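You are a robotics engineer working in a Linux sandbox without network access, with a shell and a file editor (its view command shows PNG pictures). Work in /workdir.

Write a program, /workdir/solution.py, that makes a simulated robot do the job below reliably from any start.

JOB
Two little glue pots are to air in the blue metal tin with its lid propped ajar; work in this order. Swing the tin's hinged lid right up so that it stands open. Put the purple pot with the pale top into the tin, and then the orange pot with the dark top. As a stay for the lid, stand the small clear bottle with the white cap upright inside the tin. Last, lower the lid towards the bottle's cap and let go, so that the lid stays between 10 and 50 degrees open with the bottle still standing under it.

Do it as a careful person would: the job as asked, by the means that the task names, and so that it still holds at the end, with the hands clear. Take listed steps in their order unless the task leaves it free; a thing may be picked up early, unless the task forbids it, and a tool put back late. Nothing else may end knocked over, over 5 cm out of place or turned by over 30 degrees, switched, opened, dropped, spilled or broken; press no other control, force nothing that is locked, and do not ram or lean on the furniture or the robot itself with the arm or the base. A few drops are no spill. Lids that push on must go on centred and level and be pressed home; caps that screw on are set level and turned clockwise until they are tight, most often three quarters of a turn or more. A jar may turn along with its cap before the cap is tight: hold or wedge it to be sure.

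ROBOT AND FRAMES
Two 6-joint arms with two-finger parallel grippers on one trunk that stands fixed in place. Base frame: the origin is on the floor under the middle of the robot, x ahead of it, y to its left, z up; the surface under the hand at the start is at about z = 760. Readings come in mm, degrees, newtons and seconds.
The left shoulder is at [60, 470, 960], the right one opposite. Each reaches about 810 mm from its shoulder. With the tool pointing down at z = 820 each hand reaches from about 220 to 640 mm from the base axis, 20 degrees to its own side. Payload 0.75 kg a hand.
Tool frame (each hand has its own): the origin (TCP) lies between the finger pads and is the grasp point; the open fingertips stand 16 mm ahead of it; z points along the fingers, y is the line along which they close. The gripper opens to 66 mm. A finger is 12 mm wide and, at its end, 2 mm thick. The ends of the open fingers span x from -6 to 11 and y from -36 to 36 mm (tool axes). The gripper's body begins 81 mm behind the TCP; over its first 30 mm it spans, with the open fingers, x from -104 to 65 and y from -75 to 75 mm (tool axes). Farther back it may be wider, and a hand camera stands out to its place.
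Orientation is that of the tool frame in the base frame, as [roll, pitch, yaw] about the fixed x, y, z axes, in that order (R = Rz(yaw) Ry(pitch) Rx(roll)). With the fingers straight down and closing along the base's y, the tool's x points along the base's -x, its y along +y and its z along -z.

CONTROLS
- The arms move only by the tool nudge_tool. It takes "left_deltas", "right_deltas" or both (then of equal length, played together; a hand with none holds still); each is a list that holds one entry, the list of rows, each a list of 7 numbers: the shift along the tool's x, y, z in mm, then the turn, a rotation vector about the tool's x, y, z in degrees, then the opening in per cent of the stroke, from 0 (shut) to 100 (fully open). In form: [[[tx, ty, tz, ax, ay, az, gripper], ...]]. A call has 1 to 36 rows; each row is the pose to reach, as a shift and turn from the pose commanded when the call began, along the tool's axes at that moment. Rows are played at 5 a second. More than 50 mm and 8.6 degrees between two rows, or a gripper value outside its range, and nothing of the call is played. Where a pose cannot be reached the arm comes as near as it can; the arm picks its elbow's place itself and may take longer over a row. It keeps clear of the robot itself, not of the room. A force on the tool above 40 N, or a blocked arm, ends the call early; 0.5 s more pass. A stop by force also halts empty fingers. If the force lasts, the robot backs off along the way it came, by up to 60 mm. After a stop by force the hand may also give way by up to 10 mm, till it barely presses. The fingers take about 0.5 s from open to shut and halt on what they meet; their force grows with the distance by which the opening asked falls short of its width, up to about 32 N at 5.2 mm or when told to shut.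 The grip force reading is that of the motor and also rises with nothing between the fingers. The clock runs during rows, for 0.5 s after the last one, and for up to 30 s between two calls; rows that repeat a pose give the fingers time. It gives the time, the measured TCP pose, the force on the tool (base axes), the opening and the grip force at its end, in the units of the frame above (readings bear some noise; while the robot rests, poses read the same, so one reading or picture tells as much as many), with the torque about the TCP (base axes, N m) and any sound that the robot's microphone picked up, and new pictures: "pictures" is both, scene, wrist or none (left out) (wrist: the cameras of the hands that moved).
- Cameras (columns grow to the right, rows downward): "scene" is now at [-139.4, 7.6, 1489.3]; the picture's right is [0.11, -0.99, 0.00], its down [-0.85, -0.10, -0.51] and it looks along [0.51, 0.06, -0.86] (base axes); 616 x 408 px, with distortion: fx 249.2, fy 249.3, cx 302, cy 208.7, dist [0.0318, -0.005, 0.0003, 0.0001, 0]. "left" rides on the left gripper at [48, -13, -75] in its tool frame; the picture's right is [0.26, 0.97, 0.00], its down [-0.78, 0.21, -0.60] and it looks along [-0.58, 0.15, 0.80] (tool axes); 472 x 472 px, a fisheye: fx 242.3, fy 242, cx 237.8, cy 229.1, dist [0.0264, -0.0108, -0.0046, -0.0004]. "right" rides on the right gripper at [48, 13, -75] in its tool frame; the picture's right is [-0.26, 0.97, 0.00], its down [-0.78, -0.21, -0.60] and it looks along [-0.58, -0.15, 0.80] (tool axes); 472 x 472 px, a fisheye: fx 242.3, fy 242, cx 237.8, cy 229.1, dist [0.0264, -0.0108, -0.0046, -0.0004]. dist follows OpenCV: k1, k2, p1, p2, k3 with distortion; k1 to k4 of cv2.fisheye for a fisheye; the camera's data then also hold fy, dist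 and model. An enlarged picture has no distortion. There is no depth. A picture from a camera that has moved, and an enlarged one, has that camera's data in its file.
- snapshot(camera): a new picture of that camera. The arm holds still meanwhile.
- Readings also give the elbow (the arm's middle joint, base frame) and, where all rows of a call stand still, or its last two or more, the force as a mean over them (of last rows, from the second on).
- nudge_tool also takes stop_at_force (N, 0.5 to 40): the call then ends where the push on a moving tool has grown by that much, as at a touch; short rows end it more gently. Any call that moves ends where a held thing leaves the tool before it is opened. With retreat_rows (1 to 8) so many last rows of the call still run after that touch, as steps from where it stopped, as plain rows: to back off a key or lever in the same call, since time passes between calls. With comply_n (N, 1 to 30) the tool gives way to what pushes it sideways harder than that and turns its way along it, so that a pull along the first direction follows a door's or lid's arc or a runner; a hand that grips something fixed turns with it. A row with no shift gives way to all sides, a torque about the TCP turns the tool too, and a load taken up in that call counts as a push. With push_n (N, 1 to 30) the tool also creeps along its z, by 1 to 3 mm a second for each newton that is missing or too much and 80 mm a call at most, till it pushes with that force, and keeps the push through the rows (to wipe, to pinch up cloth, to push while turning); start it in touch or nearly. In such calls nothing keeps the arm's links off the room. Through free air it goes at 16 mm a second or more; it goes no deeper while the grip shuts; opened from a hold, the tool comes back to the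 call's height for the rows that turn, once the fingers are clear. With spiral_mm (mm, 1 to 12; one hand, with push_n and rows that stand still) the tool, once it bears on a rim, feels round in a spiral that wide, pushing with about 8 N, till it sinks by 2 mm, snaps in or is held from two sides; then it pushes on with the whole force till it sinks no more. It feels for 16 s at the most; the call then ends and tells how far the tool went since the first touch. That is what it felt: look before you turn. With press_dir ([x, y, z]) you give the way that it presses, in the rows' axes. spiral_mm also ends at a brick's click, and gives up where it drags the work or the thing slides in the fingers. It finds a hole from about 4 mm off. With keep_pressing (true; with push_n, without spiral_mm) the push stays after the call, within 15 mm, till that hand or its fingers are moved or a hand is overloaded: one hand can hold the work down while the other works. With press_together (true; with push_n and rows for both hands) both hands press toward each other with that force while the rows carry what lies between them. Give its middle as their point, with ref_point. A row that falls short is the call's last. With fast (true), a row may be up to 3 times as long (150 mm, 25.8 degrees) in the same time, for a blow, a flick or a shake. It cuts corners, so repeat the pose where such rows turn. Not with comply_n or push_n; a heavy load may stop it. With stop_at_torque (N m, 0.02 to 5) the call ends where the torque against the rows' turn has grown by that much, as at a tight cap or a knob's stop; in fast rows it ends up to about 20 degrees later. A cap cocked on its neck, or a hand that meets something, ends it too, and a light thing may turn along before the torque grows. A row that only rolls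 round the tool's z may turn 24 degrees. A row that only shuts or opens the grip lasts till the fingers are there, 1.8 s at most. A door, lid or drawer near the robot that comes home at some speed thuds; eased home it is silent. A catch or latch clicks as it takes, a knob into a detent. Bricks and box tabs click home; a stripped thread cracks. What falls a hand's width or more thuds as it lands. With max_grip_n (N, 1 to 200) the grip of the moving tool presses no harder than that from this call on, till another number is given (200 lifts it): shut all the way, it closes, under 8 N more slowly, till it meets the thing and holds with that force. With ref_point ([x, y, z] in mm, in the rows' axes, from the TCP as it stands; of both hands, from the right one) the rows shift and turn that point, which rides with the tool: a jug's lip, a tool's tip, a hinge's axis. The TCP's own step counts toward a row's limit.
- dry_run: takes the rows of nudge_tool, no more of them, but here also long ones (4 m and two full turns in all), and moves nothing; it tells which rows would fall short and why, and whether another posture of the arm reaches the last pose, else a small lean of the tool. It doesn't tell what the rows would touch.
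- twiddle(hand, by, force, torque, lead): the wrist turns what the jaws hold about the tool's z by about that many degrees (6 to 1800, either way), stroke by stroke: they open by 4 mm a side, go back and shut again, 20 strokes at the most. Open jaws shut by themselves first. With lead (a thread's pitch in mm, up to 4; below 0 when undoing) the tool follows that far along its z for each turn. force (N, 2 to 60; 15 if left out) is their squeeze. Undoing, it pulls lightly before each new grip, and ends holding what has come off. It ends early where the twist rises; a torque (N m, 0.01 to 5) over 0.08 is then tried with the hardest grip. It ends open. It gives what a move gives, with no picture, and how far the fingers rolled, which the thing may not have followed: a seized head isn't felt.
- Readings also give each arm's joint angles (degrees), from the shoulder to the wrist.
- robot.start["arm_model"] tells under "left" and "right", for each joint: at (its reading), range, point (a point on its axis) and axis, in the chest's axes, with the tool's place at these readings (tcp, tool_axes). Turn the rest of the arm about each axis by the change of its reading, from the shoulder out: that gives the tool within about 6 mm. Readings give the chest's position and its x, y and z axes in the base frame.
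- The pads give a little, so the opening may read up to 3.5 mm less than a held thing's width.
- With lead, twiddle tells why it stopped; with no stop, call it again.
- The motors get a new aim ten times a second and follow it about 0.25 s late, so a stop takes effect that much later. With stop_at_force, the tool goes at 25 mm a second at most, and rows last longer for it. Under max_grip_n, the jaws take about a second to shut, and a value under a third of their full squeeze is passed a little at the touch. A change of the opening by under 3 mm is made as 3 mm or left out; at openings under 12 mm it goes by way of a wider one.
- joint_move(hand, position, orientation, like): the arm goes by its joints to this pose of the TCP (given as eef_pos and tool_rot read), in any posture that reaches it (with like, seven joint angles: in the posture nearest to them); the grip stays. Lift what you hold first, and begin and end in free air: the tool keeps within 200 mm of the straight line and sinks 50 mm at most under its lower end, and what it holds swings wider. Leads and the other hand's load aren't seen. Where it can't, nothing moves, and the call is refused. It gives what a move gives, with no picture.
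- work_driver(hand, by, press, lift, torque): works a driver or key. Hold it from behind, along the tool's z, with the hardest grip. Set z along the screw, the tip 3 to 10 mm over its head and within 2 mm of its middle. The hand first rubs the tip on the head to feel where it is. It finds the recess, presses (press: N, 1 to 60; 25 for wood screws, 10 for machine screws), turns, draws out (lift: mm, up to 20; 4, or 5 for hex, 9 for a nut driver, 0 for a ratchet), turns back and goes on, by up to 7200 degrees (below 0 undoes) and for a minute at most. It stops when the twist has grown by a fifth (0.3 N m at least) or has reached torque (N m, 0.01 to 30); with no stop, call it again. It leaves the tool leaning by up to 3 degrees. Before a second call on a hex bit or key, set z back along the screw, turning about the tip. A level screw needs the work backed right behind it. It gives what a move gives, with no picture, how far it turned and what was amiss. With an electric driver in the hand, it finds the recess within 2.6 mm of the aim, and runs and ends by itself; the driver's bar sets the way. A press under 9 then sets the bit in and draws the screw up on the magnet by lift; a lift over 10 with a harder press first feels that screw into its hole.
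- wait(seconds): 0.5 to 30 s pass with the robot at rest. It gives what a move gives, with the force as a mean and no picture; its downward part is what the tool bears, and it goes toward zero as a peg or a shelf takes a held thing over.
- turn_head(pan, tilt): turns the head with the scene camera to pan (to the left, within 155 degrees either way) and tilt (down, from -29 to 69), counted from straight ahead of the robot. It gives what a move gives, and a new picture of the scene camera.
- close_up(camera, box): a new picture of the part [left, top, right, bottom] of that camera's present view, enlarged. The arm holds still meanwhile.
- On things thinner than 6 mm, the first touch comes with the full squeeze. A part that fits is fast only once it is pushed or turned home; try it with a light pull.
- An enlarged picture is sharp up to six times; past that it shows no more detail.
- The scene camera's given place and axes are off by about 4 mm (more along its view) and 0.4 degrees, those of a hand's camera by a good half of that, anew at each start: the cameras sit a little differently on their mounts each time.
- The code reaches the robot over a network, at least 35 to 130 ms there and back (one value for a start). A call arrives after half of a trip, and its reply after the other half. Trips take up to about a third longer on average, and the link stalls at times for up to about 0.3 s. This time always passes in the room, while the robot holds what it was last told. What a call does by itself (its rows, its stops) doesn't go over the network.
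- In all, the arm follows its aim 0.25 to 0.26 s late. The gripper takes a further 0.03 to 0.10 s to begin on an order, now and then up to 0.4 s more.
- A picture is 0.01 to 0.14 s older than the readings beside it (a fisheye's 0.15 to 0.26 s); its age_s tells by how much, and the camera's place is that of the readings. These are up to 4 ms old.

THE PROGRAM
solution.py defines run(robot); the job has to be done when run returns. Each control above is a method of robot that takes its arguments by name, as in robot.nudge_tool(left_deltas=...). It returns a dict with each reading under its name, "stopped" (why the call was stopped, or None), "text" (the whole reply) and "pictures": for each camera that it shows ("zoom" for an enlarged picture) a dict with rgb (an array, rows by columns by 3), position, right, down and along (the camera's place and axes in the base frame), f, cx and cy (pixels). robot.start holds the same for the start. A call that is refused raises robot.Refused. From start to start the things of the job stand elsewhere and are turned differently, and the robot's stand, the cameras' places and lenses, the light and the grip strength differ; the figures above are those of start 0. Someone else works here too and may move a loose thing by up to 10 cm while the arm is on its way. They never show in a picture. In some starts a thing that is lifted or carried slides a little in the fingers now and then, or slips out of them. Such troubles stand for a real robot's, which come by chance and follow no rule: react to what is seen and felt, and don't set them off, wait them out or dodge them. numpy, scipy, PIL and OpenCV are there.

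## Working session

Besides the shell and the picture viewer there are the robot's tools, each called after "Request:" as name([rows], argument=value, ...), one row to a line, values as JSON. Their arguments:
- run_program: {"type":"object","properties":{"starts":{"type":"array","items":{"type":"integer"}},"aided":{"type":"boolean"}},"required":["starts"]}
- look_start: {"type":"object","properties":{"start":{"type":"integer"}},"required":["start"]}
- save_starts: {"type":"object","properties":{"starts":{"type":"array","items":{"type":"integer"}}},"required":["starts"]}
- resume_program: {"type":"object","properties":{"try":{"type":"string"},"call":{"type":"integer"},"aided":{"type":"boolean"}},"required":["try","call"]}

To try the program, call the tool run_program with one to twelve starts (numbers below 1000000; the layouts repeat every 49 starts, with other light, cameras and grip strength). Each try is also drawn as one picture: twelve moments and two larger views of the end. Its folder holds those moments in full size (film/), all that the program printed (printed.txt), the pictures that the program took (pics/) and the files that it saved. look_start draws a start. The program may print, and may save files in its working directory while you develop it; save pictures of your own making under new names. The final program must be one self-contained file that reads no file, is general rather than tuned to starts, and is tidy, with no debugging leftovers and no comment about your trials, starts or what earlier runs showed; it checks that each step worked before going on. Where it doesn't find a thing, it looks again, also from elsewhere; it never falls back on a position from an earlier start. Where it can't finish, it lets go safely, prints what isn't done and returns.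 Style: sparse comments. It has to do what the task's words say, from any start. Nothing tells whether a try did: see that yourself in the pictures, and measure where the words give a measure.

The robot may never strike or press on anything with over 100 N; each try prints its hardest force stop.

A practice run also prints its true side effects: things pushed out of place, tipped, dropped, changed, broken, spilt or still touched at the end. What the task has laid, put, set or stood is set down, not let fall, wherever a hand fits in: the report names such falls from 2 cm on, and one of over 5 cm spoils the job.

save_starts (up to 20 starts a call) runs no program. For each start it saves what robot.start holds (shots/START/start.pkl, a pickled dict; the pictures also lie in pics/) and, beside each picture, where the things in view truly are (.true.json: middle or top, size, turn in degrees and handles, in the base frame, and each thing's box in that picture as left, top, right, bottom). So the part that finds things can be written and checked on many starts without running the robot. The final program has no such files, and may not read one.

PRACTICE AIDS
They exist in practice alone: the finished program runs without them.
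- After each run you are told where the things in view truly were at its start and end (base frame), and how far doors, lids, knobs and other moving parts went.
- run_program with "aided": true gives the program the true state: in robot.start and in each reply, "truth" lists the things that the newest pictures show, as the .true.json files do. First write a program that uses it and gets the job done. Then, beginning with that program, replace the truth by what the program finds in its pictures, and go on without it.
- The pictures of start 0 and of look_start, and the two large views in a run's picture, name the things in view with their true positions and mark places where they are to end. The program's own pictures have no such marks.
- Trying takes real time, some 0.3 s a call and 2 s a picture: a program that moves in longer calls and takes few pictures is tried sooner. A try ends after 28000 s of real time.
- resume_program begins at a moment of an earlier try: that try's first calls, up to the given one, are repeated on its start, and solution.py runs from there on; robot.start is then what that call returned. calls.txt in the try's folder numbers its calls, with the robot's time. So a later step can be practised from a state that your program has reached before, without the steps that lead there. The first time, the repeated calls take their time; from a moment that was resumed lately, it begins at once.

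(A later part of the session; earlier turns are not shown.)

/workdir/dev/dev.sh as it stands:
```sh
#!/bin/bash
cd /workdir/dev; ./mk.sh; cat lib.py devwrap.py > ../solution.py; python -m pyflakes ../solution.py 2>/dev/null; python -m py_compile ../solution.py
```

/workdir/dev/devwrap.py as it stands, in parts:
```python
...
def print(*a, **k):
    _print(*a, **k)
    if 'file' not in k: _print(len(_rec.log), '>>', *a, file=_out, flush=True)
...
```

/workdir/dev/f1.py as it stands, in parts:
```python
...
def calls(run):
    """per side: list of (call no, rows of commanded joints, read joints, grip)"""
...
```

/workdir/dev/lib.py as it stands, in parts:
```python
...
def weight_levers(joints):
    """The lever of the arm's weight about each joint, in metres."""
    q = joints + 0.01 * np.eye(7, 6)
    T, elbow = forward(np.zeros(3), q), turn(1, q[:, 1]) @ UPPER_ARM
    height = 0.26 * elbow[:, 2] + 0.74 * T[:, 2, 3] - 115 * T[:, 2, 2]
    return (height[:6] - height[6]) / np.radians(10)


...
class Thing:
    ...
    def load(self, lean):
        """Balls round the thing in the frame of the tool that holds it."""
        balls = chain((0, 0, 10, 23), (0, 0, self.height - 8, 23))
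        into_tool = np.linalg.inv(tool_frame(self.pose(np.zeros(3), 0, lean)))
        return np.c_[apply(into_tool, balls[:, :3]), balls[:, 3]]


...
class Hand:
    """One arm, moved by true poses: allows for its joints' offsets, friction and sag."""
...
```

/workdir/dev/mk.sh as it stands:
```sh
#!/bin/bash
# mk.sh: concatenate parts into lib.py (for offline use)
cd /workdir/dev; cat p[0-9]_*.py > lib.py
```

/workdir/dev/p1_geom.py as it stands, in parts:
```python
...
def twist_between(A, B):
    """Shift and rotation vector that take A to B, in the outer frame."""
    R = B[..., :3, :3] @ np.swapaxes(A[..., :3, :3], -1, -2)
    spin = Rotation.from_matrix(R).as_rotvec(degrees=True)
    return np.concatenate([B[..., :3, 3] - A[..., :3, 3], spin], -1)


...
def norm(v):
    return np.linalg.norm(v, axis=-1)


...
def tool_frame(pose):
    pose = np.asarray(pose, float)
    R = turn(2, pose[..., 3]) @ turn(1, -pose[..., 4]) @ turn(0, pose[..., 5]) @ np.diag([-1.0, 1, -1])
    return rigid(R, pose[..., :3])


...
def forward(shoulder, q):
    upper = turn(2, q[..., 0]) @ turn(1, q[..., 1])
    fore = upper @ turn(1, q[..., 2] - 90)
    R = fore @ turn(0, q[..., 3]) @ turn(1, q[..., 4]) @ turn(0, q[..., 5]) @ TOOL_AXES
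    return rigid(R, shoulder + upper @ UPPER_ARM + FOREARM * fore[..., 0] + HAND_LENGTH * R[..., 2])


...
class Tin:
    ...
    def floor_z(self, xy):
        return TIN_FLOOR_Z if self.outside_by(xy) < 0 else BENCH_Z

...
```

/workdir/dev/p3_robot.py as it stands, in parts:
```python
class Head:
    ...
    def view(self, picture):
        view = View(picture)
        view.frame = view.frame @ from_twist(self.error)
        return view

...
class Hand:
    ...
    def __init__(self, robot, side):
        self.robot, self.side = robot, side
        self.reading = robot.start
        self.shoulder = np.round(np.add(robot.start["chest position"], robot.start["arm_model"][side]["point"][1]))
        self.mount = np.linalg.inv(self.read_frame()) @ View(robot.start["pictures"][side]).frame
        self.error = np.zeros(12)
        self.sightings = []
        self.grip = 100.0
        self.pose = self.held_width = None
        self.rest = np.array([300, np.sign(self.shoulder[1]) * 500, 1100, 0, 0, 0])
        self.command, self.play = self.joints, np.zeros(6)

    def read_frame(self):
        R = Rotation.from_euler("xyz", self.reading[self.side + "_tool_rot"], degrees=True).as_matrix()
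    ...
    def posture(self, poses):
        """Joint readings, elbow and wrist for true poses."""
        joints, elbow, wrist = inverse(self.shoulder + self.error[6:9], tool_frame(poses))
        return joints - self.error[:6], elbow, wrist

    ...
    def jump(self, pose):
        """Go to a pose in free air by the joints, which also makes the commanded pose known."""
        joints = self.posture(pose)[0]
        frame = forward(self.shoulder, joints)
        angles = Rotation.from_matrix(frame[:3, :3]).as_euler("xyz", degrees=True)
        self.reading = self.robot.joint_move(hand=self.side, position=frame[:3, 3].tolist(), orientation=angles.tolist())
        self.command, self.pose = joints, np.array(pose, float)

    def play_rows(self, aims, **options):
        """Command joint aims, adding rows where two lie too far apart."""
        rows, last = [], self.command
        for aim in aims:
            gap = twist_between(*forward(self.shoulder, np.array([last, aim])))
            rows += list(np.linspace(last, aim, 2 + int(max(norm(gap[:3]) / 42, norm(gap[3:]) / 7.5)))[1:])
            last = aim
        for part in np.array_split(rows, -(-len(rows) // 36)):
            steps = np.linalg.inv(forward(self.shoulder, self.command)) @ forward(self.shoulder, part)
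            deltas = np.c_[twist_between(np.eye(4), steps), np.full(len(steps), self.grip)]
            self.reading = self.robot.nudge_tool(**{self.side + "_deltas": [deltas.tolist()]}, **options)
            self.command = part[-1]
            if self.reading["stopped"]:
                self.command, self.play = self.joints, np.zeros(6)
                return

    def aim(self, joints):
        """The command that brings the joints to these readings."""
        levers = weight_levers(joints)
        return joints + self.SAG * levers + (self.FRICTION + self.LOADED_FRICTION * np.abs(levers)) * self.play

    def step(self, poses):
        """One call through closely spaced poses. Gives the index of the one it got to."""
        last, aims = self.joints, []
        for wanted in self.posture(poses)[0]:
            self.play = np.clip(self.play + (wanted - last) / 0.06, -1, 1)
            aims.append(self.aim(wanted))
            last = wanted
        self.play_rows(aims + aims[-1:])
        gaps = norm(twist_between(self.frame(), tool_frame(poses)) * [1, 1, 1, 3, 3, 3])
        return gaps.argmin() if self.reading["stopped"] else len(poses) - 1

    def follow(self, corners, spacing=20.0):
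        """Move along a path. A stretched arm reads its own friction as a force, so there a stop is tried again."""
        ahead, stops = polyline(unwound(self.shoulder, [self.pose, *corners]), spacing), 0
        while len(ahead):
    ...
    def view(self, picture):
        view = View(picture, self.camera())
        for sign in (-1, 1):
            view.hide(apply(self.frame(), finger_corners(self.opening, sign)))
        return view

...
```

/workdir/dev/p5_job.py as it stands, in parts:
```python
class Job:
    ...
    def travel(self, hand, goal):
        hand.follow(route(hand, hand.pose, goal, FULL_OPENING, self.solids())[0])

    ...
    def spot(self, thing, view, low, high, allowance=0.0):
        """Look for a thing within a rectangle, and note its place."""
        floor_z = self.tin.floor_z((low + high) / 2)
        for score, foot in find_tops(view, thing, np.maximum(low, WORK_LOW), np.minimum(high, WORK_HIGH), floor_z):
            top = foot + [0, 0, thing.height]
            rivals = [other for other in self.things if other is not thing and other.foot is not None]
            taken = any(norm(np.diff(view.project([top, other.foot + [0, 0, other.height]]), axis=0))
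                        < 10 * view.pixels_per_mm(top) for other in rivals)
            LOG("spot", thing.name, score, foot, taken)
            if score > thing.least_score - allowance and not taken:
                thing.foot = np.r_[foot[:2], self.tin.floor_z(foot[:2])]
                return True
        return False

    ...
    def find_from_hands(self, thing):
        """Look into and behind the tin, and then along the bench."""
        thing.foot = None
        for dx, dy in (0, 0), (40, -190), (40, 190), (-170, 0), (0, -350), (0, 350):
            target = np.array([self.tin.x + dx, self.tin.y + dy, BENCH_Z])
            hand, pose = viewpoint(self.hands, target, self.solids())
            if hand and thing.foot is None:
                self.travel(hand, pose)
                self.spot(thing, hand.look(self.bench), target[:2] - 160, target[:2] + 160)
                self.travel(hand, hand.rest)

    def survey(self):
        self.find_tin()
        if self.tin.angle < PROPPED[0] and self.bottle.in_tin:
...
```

```bash
cd /workdir/dev && cat > f5.py <<'E'
import sys,pickle,glob,numpy as np
from lib import *
from f1 import calls
np.set_printoptions(precision=2,suppress=True,linewidth=200)
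for run in sys.argv[1:]:
    st,log=pickle.load(open(f'/workdir/runs/{run}/log.pkl','rb'))
    for side,(sh,L) in calls(run).items():
        if not any(l[1] is None for l in L): continue
        print(run,side)
        first=min(i for i,l in enumerate(L) if l[1] is None)
        for i in range(max(1,first-4),min(len(L),first+26)):
            n,rows,q,g,f=L[i]
            if rows is None: print(n,'STOP',log[n-1][2]['stopped'][:150],q-L[i-1][2]); continue
            lv=weight_levers(q); 
            play=np.clip((q-L[i-1][2])/0.1,-1,1)
            if len(rows)>2 and np.abs(rows[-1]-rows[-3]).max()>0.01: play=np.clip((rows[-1]-rows[-3])/0.06,-1,1)
            res=rows[-1]-q-Hand.SAG*lv-(Hand.FRICTION+Hand.LOADED_FRICTION*np.abs(lv))*play
            print(n,log[n-1][0][:5],q.round(0),'res',res,'sag',(Hand.SAG*lv)[1:5],'play',play.round(0))
E
./mk.sh; python f5.py 015_start38 014_start33 | cut -c1-220
```

```text
015_start38 right
58 nudge [  36.   40.   70.   -2.   69. -111.] res [-0.12  0.22  0.83  0.06 -0.73  0.15] sag [-1.58 -0.37 -0.01 -0.01] play [ 1. -0. -1. -0.  1. -0.]
59 nudge [  36.   40.   70.   -2.   69. -111.] res [-0.11  0.43  0.32  0.23 -0.37 -0.28] sag [-1.58 -0.37 -0.01 -0.01] play [ 0. -0. -1. -1.  1.  1.]
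60 nudge [  34.   41.   68.   -2.   69. -112.] res [-0.11 -0.25  0.68  0.05 -0.37  0.  ] sag [-1.6  -0.37 -0.01 -0.01] play [-1.  1. -1. -0.  1. -1.]
62 nudge [  35.   40.   71.   -2.   67. -111.] res [-0.02  0.25 -0.32  0.15  0.41  0.17] sag [-1.57 -0.37 -0.01 -0.01] play [ 1. -1.  1.  0. -1.  1.]
63 STOP stopped in row 6 (right hand): the held thing left the tool; the commanded pose is now the measured one [ 0.02  0.02 -0.46  0.14  0.39  0.15]
64 nudge [  35.   40.   71.   -2.   68. -111.] res [ 0.01  0.91 -0.05  0.12  0.23 -0.05] sag [-1.58 -0.37 -0.01 -0.01] play [-0. -1.  0. -1. -1.  0.]
65 nudge [  34.   40.   69.   -2.   68. -112.] res [-0.09  1.36  0.16  0.11 -0.01 -0.02] sag [-1.59 -0.38 -0.01 -0.01] play [-1.  1. -1. -0.  1. -1.]
67 nudge [  36.   39.   70.   -2.   68. -111.] res [-0.12  1.15  0.15  0.28  0.15 -0.18] sag [-1.58 -0.37 -0.01 -0.01] play [ 1. -1.  1.  0. -1.  1.]
68 nudge [  36.   39.   70.   -2.   67. -111.] res [-0.2   1.4   0.54  0.28  0.3  -0.09] sag [-1.58 -0.38 -0.02 -0.02] play [ 1. -1. -1. -1. -1.  0.]
69 nudge [  36.   39.   70.   -2.   68. -111.] res [ 0.    0.24  0.75  0.11 -0.43 -0.01] sag [-1.58 -0.38 -0.02 -0.02] play [-0. -0. -1. -1.  1.  0.]
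70 nudge [  34.   40.   68.   -2.   68. -113.] res [ 0.01  1.27  0.33  0.03 -0.04  0.27] sag [-1.59 -0.38 -0.01 -0.01] play [-1.  1. -1. -0.  1. -1.]
72 nudge [  36.   39.   70.   -2.   68. -111.] res [-0.11  0.97  0.65  0.34 -0.31  0.03] sag [-1.58 -0.37 -0.02 -0.01] play [ 1. -1.  1.  0. -1.  1.]
73 nudge [  36.   39.   69.   -3.   68. -111.] res [ 0.01  1.43  0.84  0.33 -0.29 -0.14] sag [-1.58 -0.38 -0.02 -0.02] play [-0. -1. -1. -1.  1.  0.]
74 nudge [  36.   39.   69.   -3.   68. -111.] res [ 0.06  0.68  1.11 -0.06 -0.63  0.21] sag [-1.59 -0.38 -0.02 -0.02] play [-0. -1. -1.  0.  1. -1.]
75 nudge [  34.   40.   69.   -2.   68. -113.] res [0.12 1.45 0.01 0.28 0.32 0.33] sag [-1.59 -0.38 -0.01 -0.02] play [-1.  1. -1. -0.  1. -1.]
77 nudge [  36.   39.   70.   -2.   67. -111.] res [-0.09  1.09  0.32  0.18  0.01 -0.11] sag [-1.58 -0.37 -0.01 -0.01] play [ 1. -1.  1.  0. -1.  1.]
78 nudge [  36.   39.   70.   -2.   68. -111.] res [-0.11  1.42  0.95  0.29 -0.32  0.06] sag [-1.58 -0.38 -0.01 -0.02] play [ 0. -1. -1. -1.  1. -0.]
79 nudge [  36.   39.   69.   -2.   68. -111.] res [-0.03  0.82  1.13  0.19 -0.41 -0.02] sag [-1.58 -0.38 -0.02 -0.02] play [ 0. -1. -1. -1.  1.  0.]
80 nudge [  34.   40.   68.   -2.   68. -113.] res [ 0.04  1.01  0.8   0.21 -0.39  0.24] sag [-1.6  -0.38 -0.01 -0.01] play [-1.  1. -1. -0.  1. -1.]
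82 nudge [  36.   39.   70.   -2.   67. -111.] res [-0.06  1.1   0.11  0.17  0.22  0.15] sag [-1.58 -0.37 -0.01 -0.01] play [ 1. -1.  1.  0. -1.  1.]
83 nudge [  36.   39.   71.   -2.   67. -111.] res [ 0.04  1.37 -0.18  0.21  0.36 -0.05] sag [-1.58 -0.37 -0.01 -0.02] play [-0. -1.  0. -1. -1.  0.]
84 nudge [  36.   39.   71.   -2.   67. -111.] res [-0.04  1.46 -0.02  0.08  0.43 -0.05] sag [-1.58 -0.37 -0.01 -0.02] play [ 0. -1.  0. -0. -1.  0.]
85 nudge [  34.   40.   69.   -2.   67. -113.] res [ 0.13  1.47 -0.03 -0.06  0.31  0.45] sag [-1.59 -0.37 -0.01 -0.02] play [-1.  1. -1. -0.  1. -1.]
87 nudge [  35.   40.   70.   -2.   67. -111.] res [ 0.04  1.12  0.42  0.23 -0.13  0.02] sag [-1.58 -0.37 -0.01 -0.01] play [ 1. -1.  1.  0. -1.  1.]
88 nudge [  35.   39.   70.   -3.   67. -111.] res [ 0.01  1.5   1.01  0.33 -0.56 -0.11] sag [-1.58 -0.38 -0.02 -0.02] play [-0. -1. -1. -1.  1.  0.]
89 nudge [  35.   39.   69.   -2.   68. -111.] res [ 0.02  0.21  1.03 -0.05 -0.52  0.15] sag [-1.58 -0.38 -0.02 -0.02] play [-0. -0. -1.  0.  1. -0.]
90 nudge [  34.   40.   69.   -2.   67. -112.] res [-0.06  1.44  0.31  0.31  0.02 -0.01] sag [-1.59 -0.37 -0.01 -0.02] play [-1.  1. -1. -0.  1. -1.]
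92 nudge [  36.   39.   71.   -2.   67. -111.] res [-0.09  1.42  0.06  0.22 -0.16  0.08] sag [-1.58 -0.37 -0.01 -0.01] play [ 1. -1.  1.  0. -1.  1.]
93 nudge [  36.   39.   71.   -2.   67. -111.] res [-0.02  1.45  0.32  0.04 -0.25 -0.01] sag [-1.58 -0.37 -0.01 -0.01] play [ 0. -1. -1. -0.  1.  0.]
94 nudge [  36.   39.   71.   -2.   67. -111.] res [-0.08  1.41 -0.4   0.22  0.36 -0.21] sag [-1.57 -0.37 -0.01 -0.02] play [ 0. -1.  1. -1. -1.  1.]
014_start33 right
205 nudge [ 55.  49.  44. -26.  63.  49.] res [-0.35  0.42 -0.94 -0.05  0.43 -0.02] sag [-1.77 -0.42 -0.17 -0.09] play [-1.  1. -1.  1. -1. -1.]
206 nudge [ 54.  54.  41. -26.  61.  49.] res [-0.25  0.33 -1.09 -0.01  0.62 -0.12] sag [-1.81 -0.42 -0.17 -0.09] play [-1.  1. -1. -0. -1. -0.]
207 nudge [ 54.  55.  39. -26.  61.  49.] res [-0.38  0.48 -0.59  0.03  0.11  0.09] sag [-1.82 -0.42 -0.17 -0.09] play [-1.  1. -1. -0. -1.  0.]
208 nudge [ 54.  54.  40. -26.  61.  49.] res [-0.43  2.53 -1.56 -0.3   0.18  0.16] sag [-1.82 -0.42 -0.17 -0.1 ] play [-0. -1.  1.  1. -1. -0.]
209 STOP stopped in row 6 (right hand): the force on the tool passed its limit at 40 N (the readings are from after the stop); the commanded pose is now the me [-0.54 -0.06 -1.88  0.94  2.45 -1.3 ]
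210 nudge [ 38.   1. 100. -10.  66.  35.] res [ 0.13  0.97 -0.08  0.25  0.84  0.01] sag [-1.02 -0.4  -0.07 -0.06] play [-1. -1.  1.  1.  1. -1.]
211 nudge [ -9. -22. 105.   2.  99.  -9.] res [ 1.38  0.76 -0.98 -1.21  0.9   1.61] sag [-0.58 -0.39  0.01  0.01] play [-1. -1. -1. -1.  1. -1.]
014_start33 left
77 nudge [-50.  60.  37.  27.  66. -69.] res [-0.1   2.03  0.21  0.13 -0.01 -0.22] sag [-1.84 -0.41  0.18 -0.06] play [ 0. -1. -1. -1.  1.  1.]
79 nudge [-50.  60.  39.  28.  66. -71.] res [-0.01 -0.15  0.29  0.06 -0.29 -0.16] sag [-1.83 -0.4   0.18 -0.06] play [-1. -1.  1.  1. -1. -1.]
80 nudge [-51.  60.  39.  28.  65. -71.] res [ 0.09  0.1  -0.17 -0.27  0.08  0.22] sag [-1.83 -0.4   0.18 -0.06] play [-1. -1.  1.  1. -1. -1.]
81 nudge [-51.  58.  37.  27.  70. -69.] res [-0.06 -0.13 -0.31  0.07  0.33 -0.03] sag [-1.82 -0.41  0.18 -0.06] play [-1. -1. -1. -1.  1.  1.]
82 STOP stopped in row 6 (left hand): the force on the tool passed its limit at 40 N (the readings are from after the stop); the commanded pose is now the mea [-1.28 -3.68  0.56  0.94  2.15 -0.2 ]
83 nudge [-52.  54.  38.  28.  72. -69.] res [ 0.1   0.34 -0.28  0.15  0.45  0.22] sag [-1.8  -0.41  0.19 -0.06] play [-0.  1.  1. -1. -1. -1.]
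84 nudge [-52.  55.  42.  28.  68. -71.] res [-0.07  0.47  1.28 -0.51 -0.49 -0.07] sag [-1.8  -0.41  0.19 -0.06] play [ 1.  1.  1. -1. -1.  1.]
85 nudge [-33.   0. 104.   7.  62. -42.] res [-0.17  1.01 -0.13  0.2   0.57  0.13] sag [-1.   -0.39  0.05 -0.06] play [ 1. -1.  1. -1.  1.  1.]
86 nudge [  9. -22. 105.  -2.  97.  10.] res [-1.47  0.51 -0.29  1.01  0.61 -1.25] sag [-0.57 -0.39 -0.02 -0.  ] play [ 1. -1. -1.  1.  1.  1.]
91 nudge [-36.   3. 101.  10.  62. -45.] res [-0.16  1.    0.11  0.12  0.35  0.14] sag [-1.06 -0.39  0.06 -0.06] play [-1.  1. -1.  1. -1. -1.]
92 nudge [-51.  57.  38.  28.  69. -69.] res [-0.06 -0.23  2.74 -0.33 -1.17 -0.49] sag [-1.81 -0.41  0.19 -0.06] play [-1.  1. -1.  1.  1.  1.]
94 nudge [-50.  62.  35.  27.  66. -69.] res [-0.33  0.19  2.05  0.12 -0.27 -0.54] sag [-1.85 -0.41  0.18 -0.07] play [ 1.  1. -1. -1. -1.  1.]
95 nudge [-50.  61.  37.  27.  66. -69.] res [-0.34  0.87  0.64 -0.07 -0.11 -0.27] sag [-1.84 -0.41  0.18 -0.06] play [-1. -1.  1.  1.  1. -1.]
96 nudge [-50.  61.  34.  27.  67. -69.] res [-0.17 -0.69  2.73 -0.06 -1.32 -0.61] sag [-1.85 -0.41  0.18 -0.06] play [-1. -0. -1. -1.  1.  1.]
97 nudge [-50.  61.  35.  27.  66. -69.] res [-0.09 -0.84  2.48 -0.07 -0.72 -0.37] sag [-1.85 -0.41  0.18 -0.07] play [ 0. -0.  1. -1. -1. -1.]
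98 nudge [-50.  61.  36.  27.  66. -68.] res [-0.25 -0.22  2.1  -0.08 -0.98 -0.67] sag [-1.84 -0.41  0.18 -0.06] play [ 1. -1.  1.  0.  1.  1.]
100 nudge [-51.  58.  42.  28.  63. -71.] res [-0.13  0.41  1.34 -0.4  -0.35 -0.19] sag [-1.82 -0.4   0.18 -0.06] play [-1. -1.  1.  1. -1. -1.]
101 nudge [-51.  58.  42.  28.  63. -71.] res [-0.12 -0.31  1.74 -0.55 -0.82  0.16] sag [-1.82 -0.4   0.18 -0.06] play [-1. -0.  0.  1.  1. -1.]
102 nudge [-51.  55.  40.  27.  67. -69.] res [-0.16  0.54  0.93 -0.41  0.1   0.22] sag [-1.8  -0.41  0.18 -0.06] play [-1. -1. -1. -1.  1.  1.]
103 nudge [-53.  51.  43.  31.  69. -70.] res [-0.33  0.27  1.41 -0.21 -0.39 -0.03] sag [-1.77 -0.41  0.21 -0.06] play [-1. -1.  1.  1. -1. -1.]
104 nudge [-55.  47.  44.  31.  73. -70.] res [-0.24  0.53  0.07 -0.7   0.05  0.54] sag [-1.74 -0.41  0.22 -0.06] play [-1. -1.  1.  0.  1. -1.]
105 nudge [-59.  43.  47.  36.  74. -74.] res [-0.33  0.04  1.08 -0.56  0.04 -0.13] sag [-1.69 -0.41  0.25 -0.06] play [-1. -1.  1.  1. -1. -1.]
106 nudge [-63.  39.  52.  39.  76. -78.] res [-0.31  0.23  0.69 -0.3   0.09 -0.57] sag [-1.64 -0.41  0.27 -0.05] play [-1. -1.  1.  1. -1. -1.]
107 nudge [-69.  36.  57.  47.  78. -85.] res [ 0.08  0.52  0.09 -0.47  0.12 -0.4 ] sag [-1.6  -0.4   0.31 -0.02] play [-1. -1.  1.  1.  1. -1.]
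108 nudge [-76.  36.  62.  58.  80. -95.] res [-0.03 -1.12  0.1  -0.57  0.31 -0.49] sag [-1.58 -0.39  0.36  0.01] play [-1.  1.  1.  1.  1. -1.]
109 nudge [ -82.   37.   66.   68.   86. -103.] res [-0.16  0.26 -0.17 -0.27 -0.04 -0.21] sag [-1.57 -0.38  0.39  0.05] play [-1.  1.  1.  1.  1. -1.]
110 nudge [ -83.   38.   66.   71.   87. -105.] res [-0.11  0.28 -0.   -0.44 -0.5  -0.07] sag [-1.58 -0.38  0.4   0.06] play [-1.  1.  1.  1.  1. -1.]
111 nudge [ -83.   38.   66.   71.   87. -105.] res [-0.22  1.32  0.66 -0.26 -0.34 -0.35] sag [-1.58 -0.38  0.4   0.06] play [-0.  0. -0. -0.  0.  0.]
112 nudge [ -88.   38.   63.   70.   92. -103.] res [ 0.03 -0.64 -0.18 -1.2  -0.28  0.5 ] sag [-1.58 -0.38  0.4   0.05] play [-1.  1. -1. -1.  1.  1.]
113 nudge [-65. -20. 115.  33.  72. -76.] res [ 0.55  0.26  0.21 -1.08  0.3   1.19] sag [-0.64 -0.41  0.22 -0.05] play [ 1. -1.  1. -1. -1.  1.]
```

```bash
cd /workdir/dev && python - <<'E'
import re
s=open('p3_robot.py').read()
s=s.replace("""        self.command, self.play = self.joints, np.zeros(6)

    def read_frame""","""        self.command, self.play, self.adrift = self.joints, np.zeros(6), False

    def read_frame""")
s=s.replace("""        joints = self.posture(pose)[0]
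        frame = forward(self.shoulder, joints)
        angles = Rotation.from_matrix(frame[:3, :3]).as_euler("xyz", degrees=True)
        self.reading = self.robot.joint_move(hand=self.side, position=frame[:3, 3].tolist(), orientation=angles.tolist())
        self.command, self.pose = joints, np.array(pose, float)
""","""        self.command, self.pose, self.adrift = self.aim(self.posture(pose)[0]), np.array(pose, float), False
        frame = forward(self.shoulder, self.command)
        angles = Rotation.from_matrix(frame[:3, :3]).as_euler("xyz", degrees=True)
        self.reading = self.robot.joint_move(hand=self.side, position=frame[:3, 3].tolist(), orientation=angles.tolist())
""")
s=s.replace("""            if self.reading["stopped"]:
                self.command, self.play = self.joints, np.zeros(6)
                return
""","""            if self.reading["stopped"]:
                self.play, self.adrift = np.zeros(6), True
                self.command = (self.joints + self.aim(self.joints)) / 2
                return
""")
s=s.replace("""        self.play_rows(aims + aims[-1:])
        gaps = norm(twist_between(self.frame(), tool_frame(poses)) * [1, 1, 1, 3, 3, 3])
        return gaps.argmin() if self.reading["stopped"] else len(poses) - 1
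""","""        self.play_rows(aims + aims[-1:])
        if self.reading["stopped"]:
            return norm(twist_between(self.frame(), tool_frame(poses)) * [1, 1, 1, 3, 3, 3]).argmin()
        if self.adrift and not self.held_width:
            self.command, self.adrift = self.aim(self.joints), False
        return len(poses) - 1
""")
open('p3_robot.py','w').write(s)
s=open('p5_job.py').read()
s=s.replace("""                thing.foot = np.r_[foot[:2], self.tin.floor_z(foot[:2])]
                return True""","""                ray = top - view.eye
                thing.foot = foot + ray * (self.tin.floor_z(foot[:2]) - floor_z) / ray[2]
                thing.foot[2] = round(thing.foot[2])
                return True""")
s=s.replace("""                self.travel(hand, hand.rest)

    def left_to_do""","""                self.travel(hand, hand.rest)
                hand.jump(hand.rest)

    def left_to_do""")
open('p5_job.py','w').write(s)
E
./dev.sh
```

```text
(no output)
```

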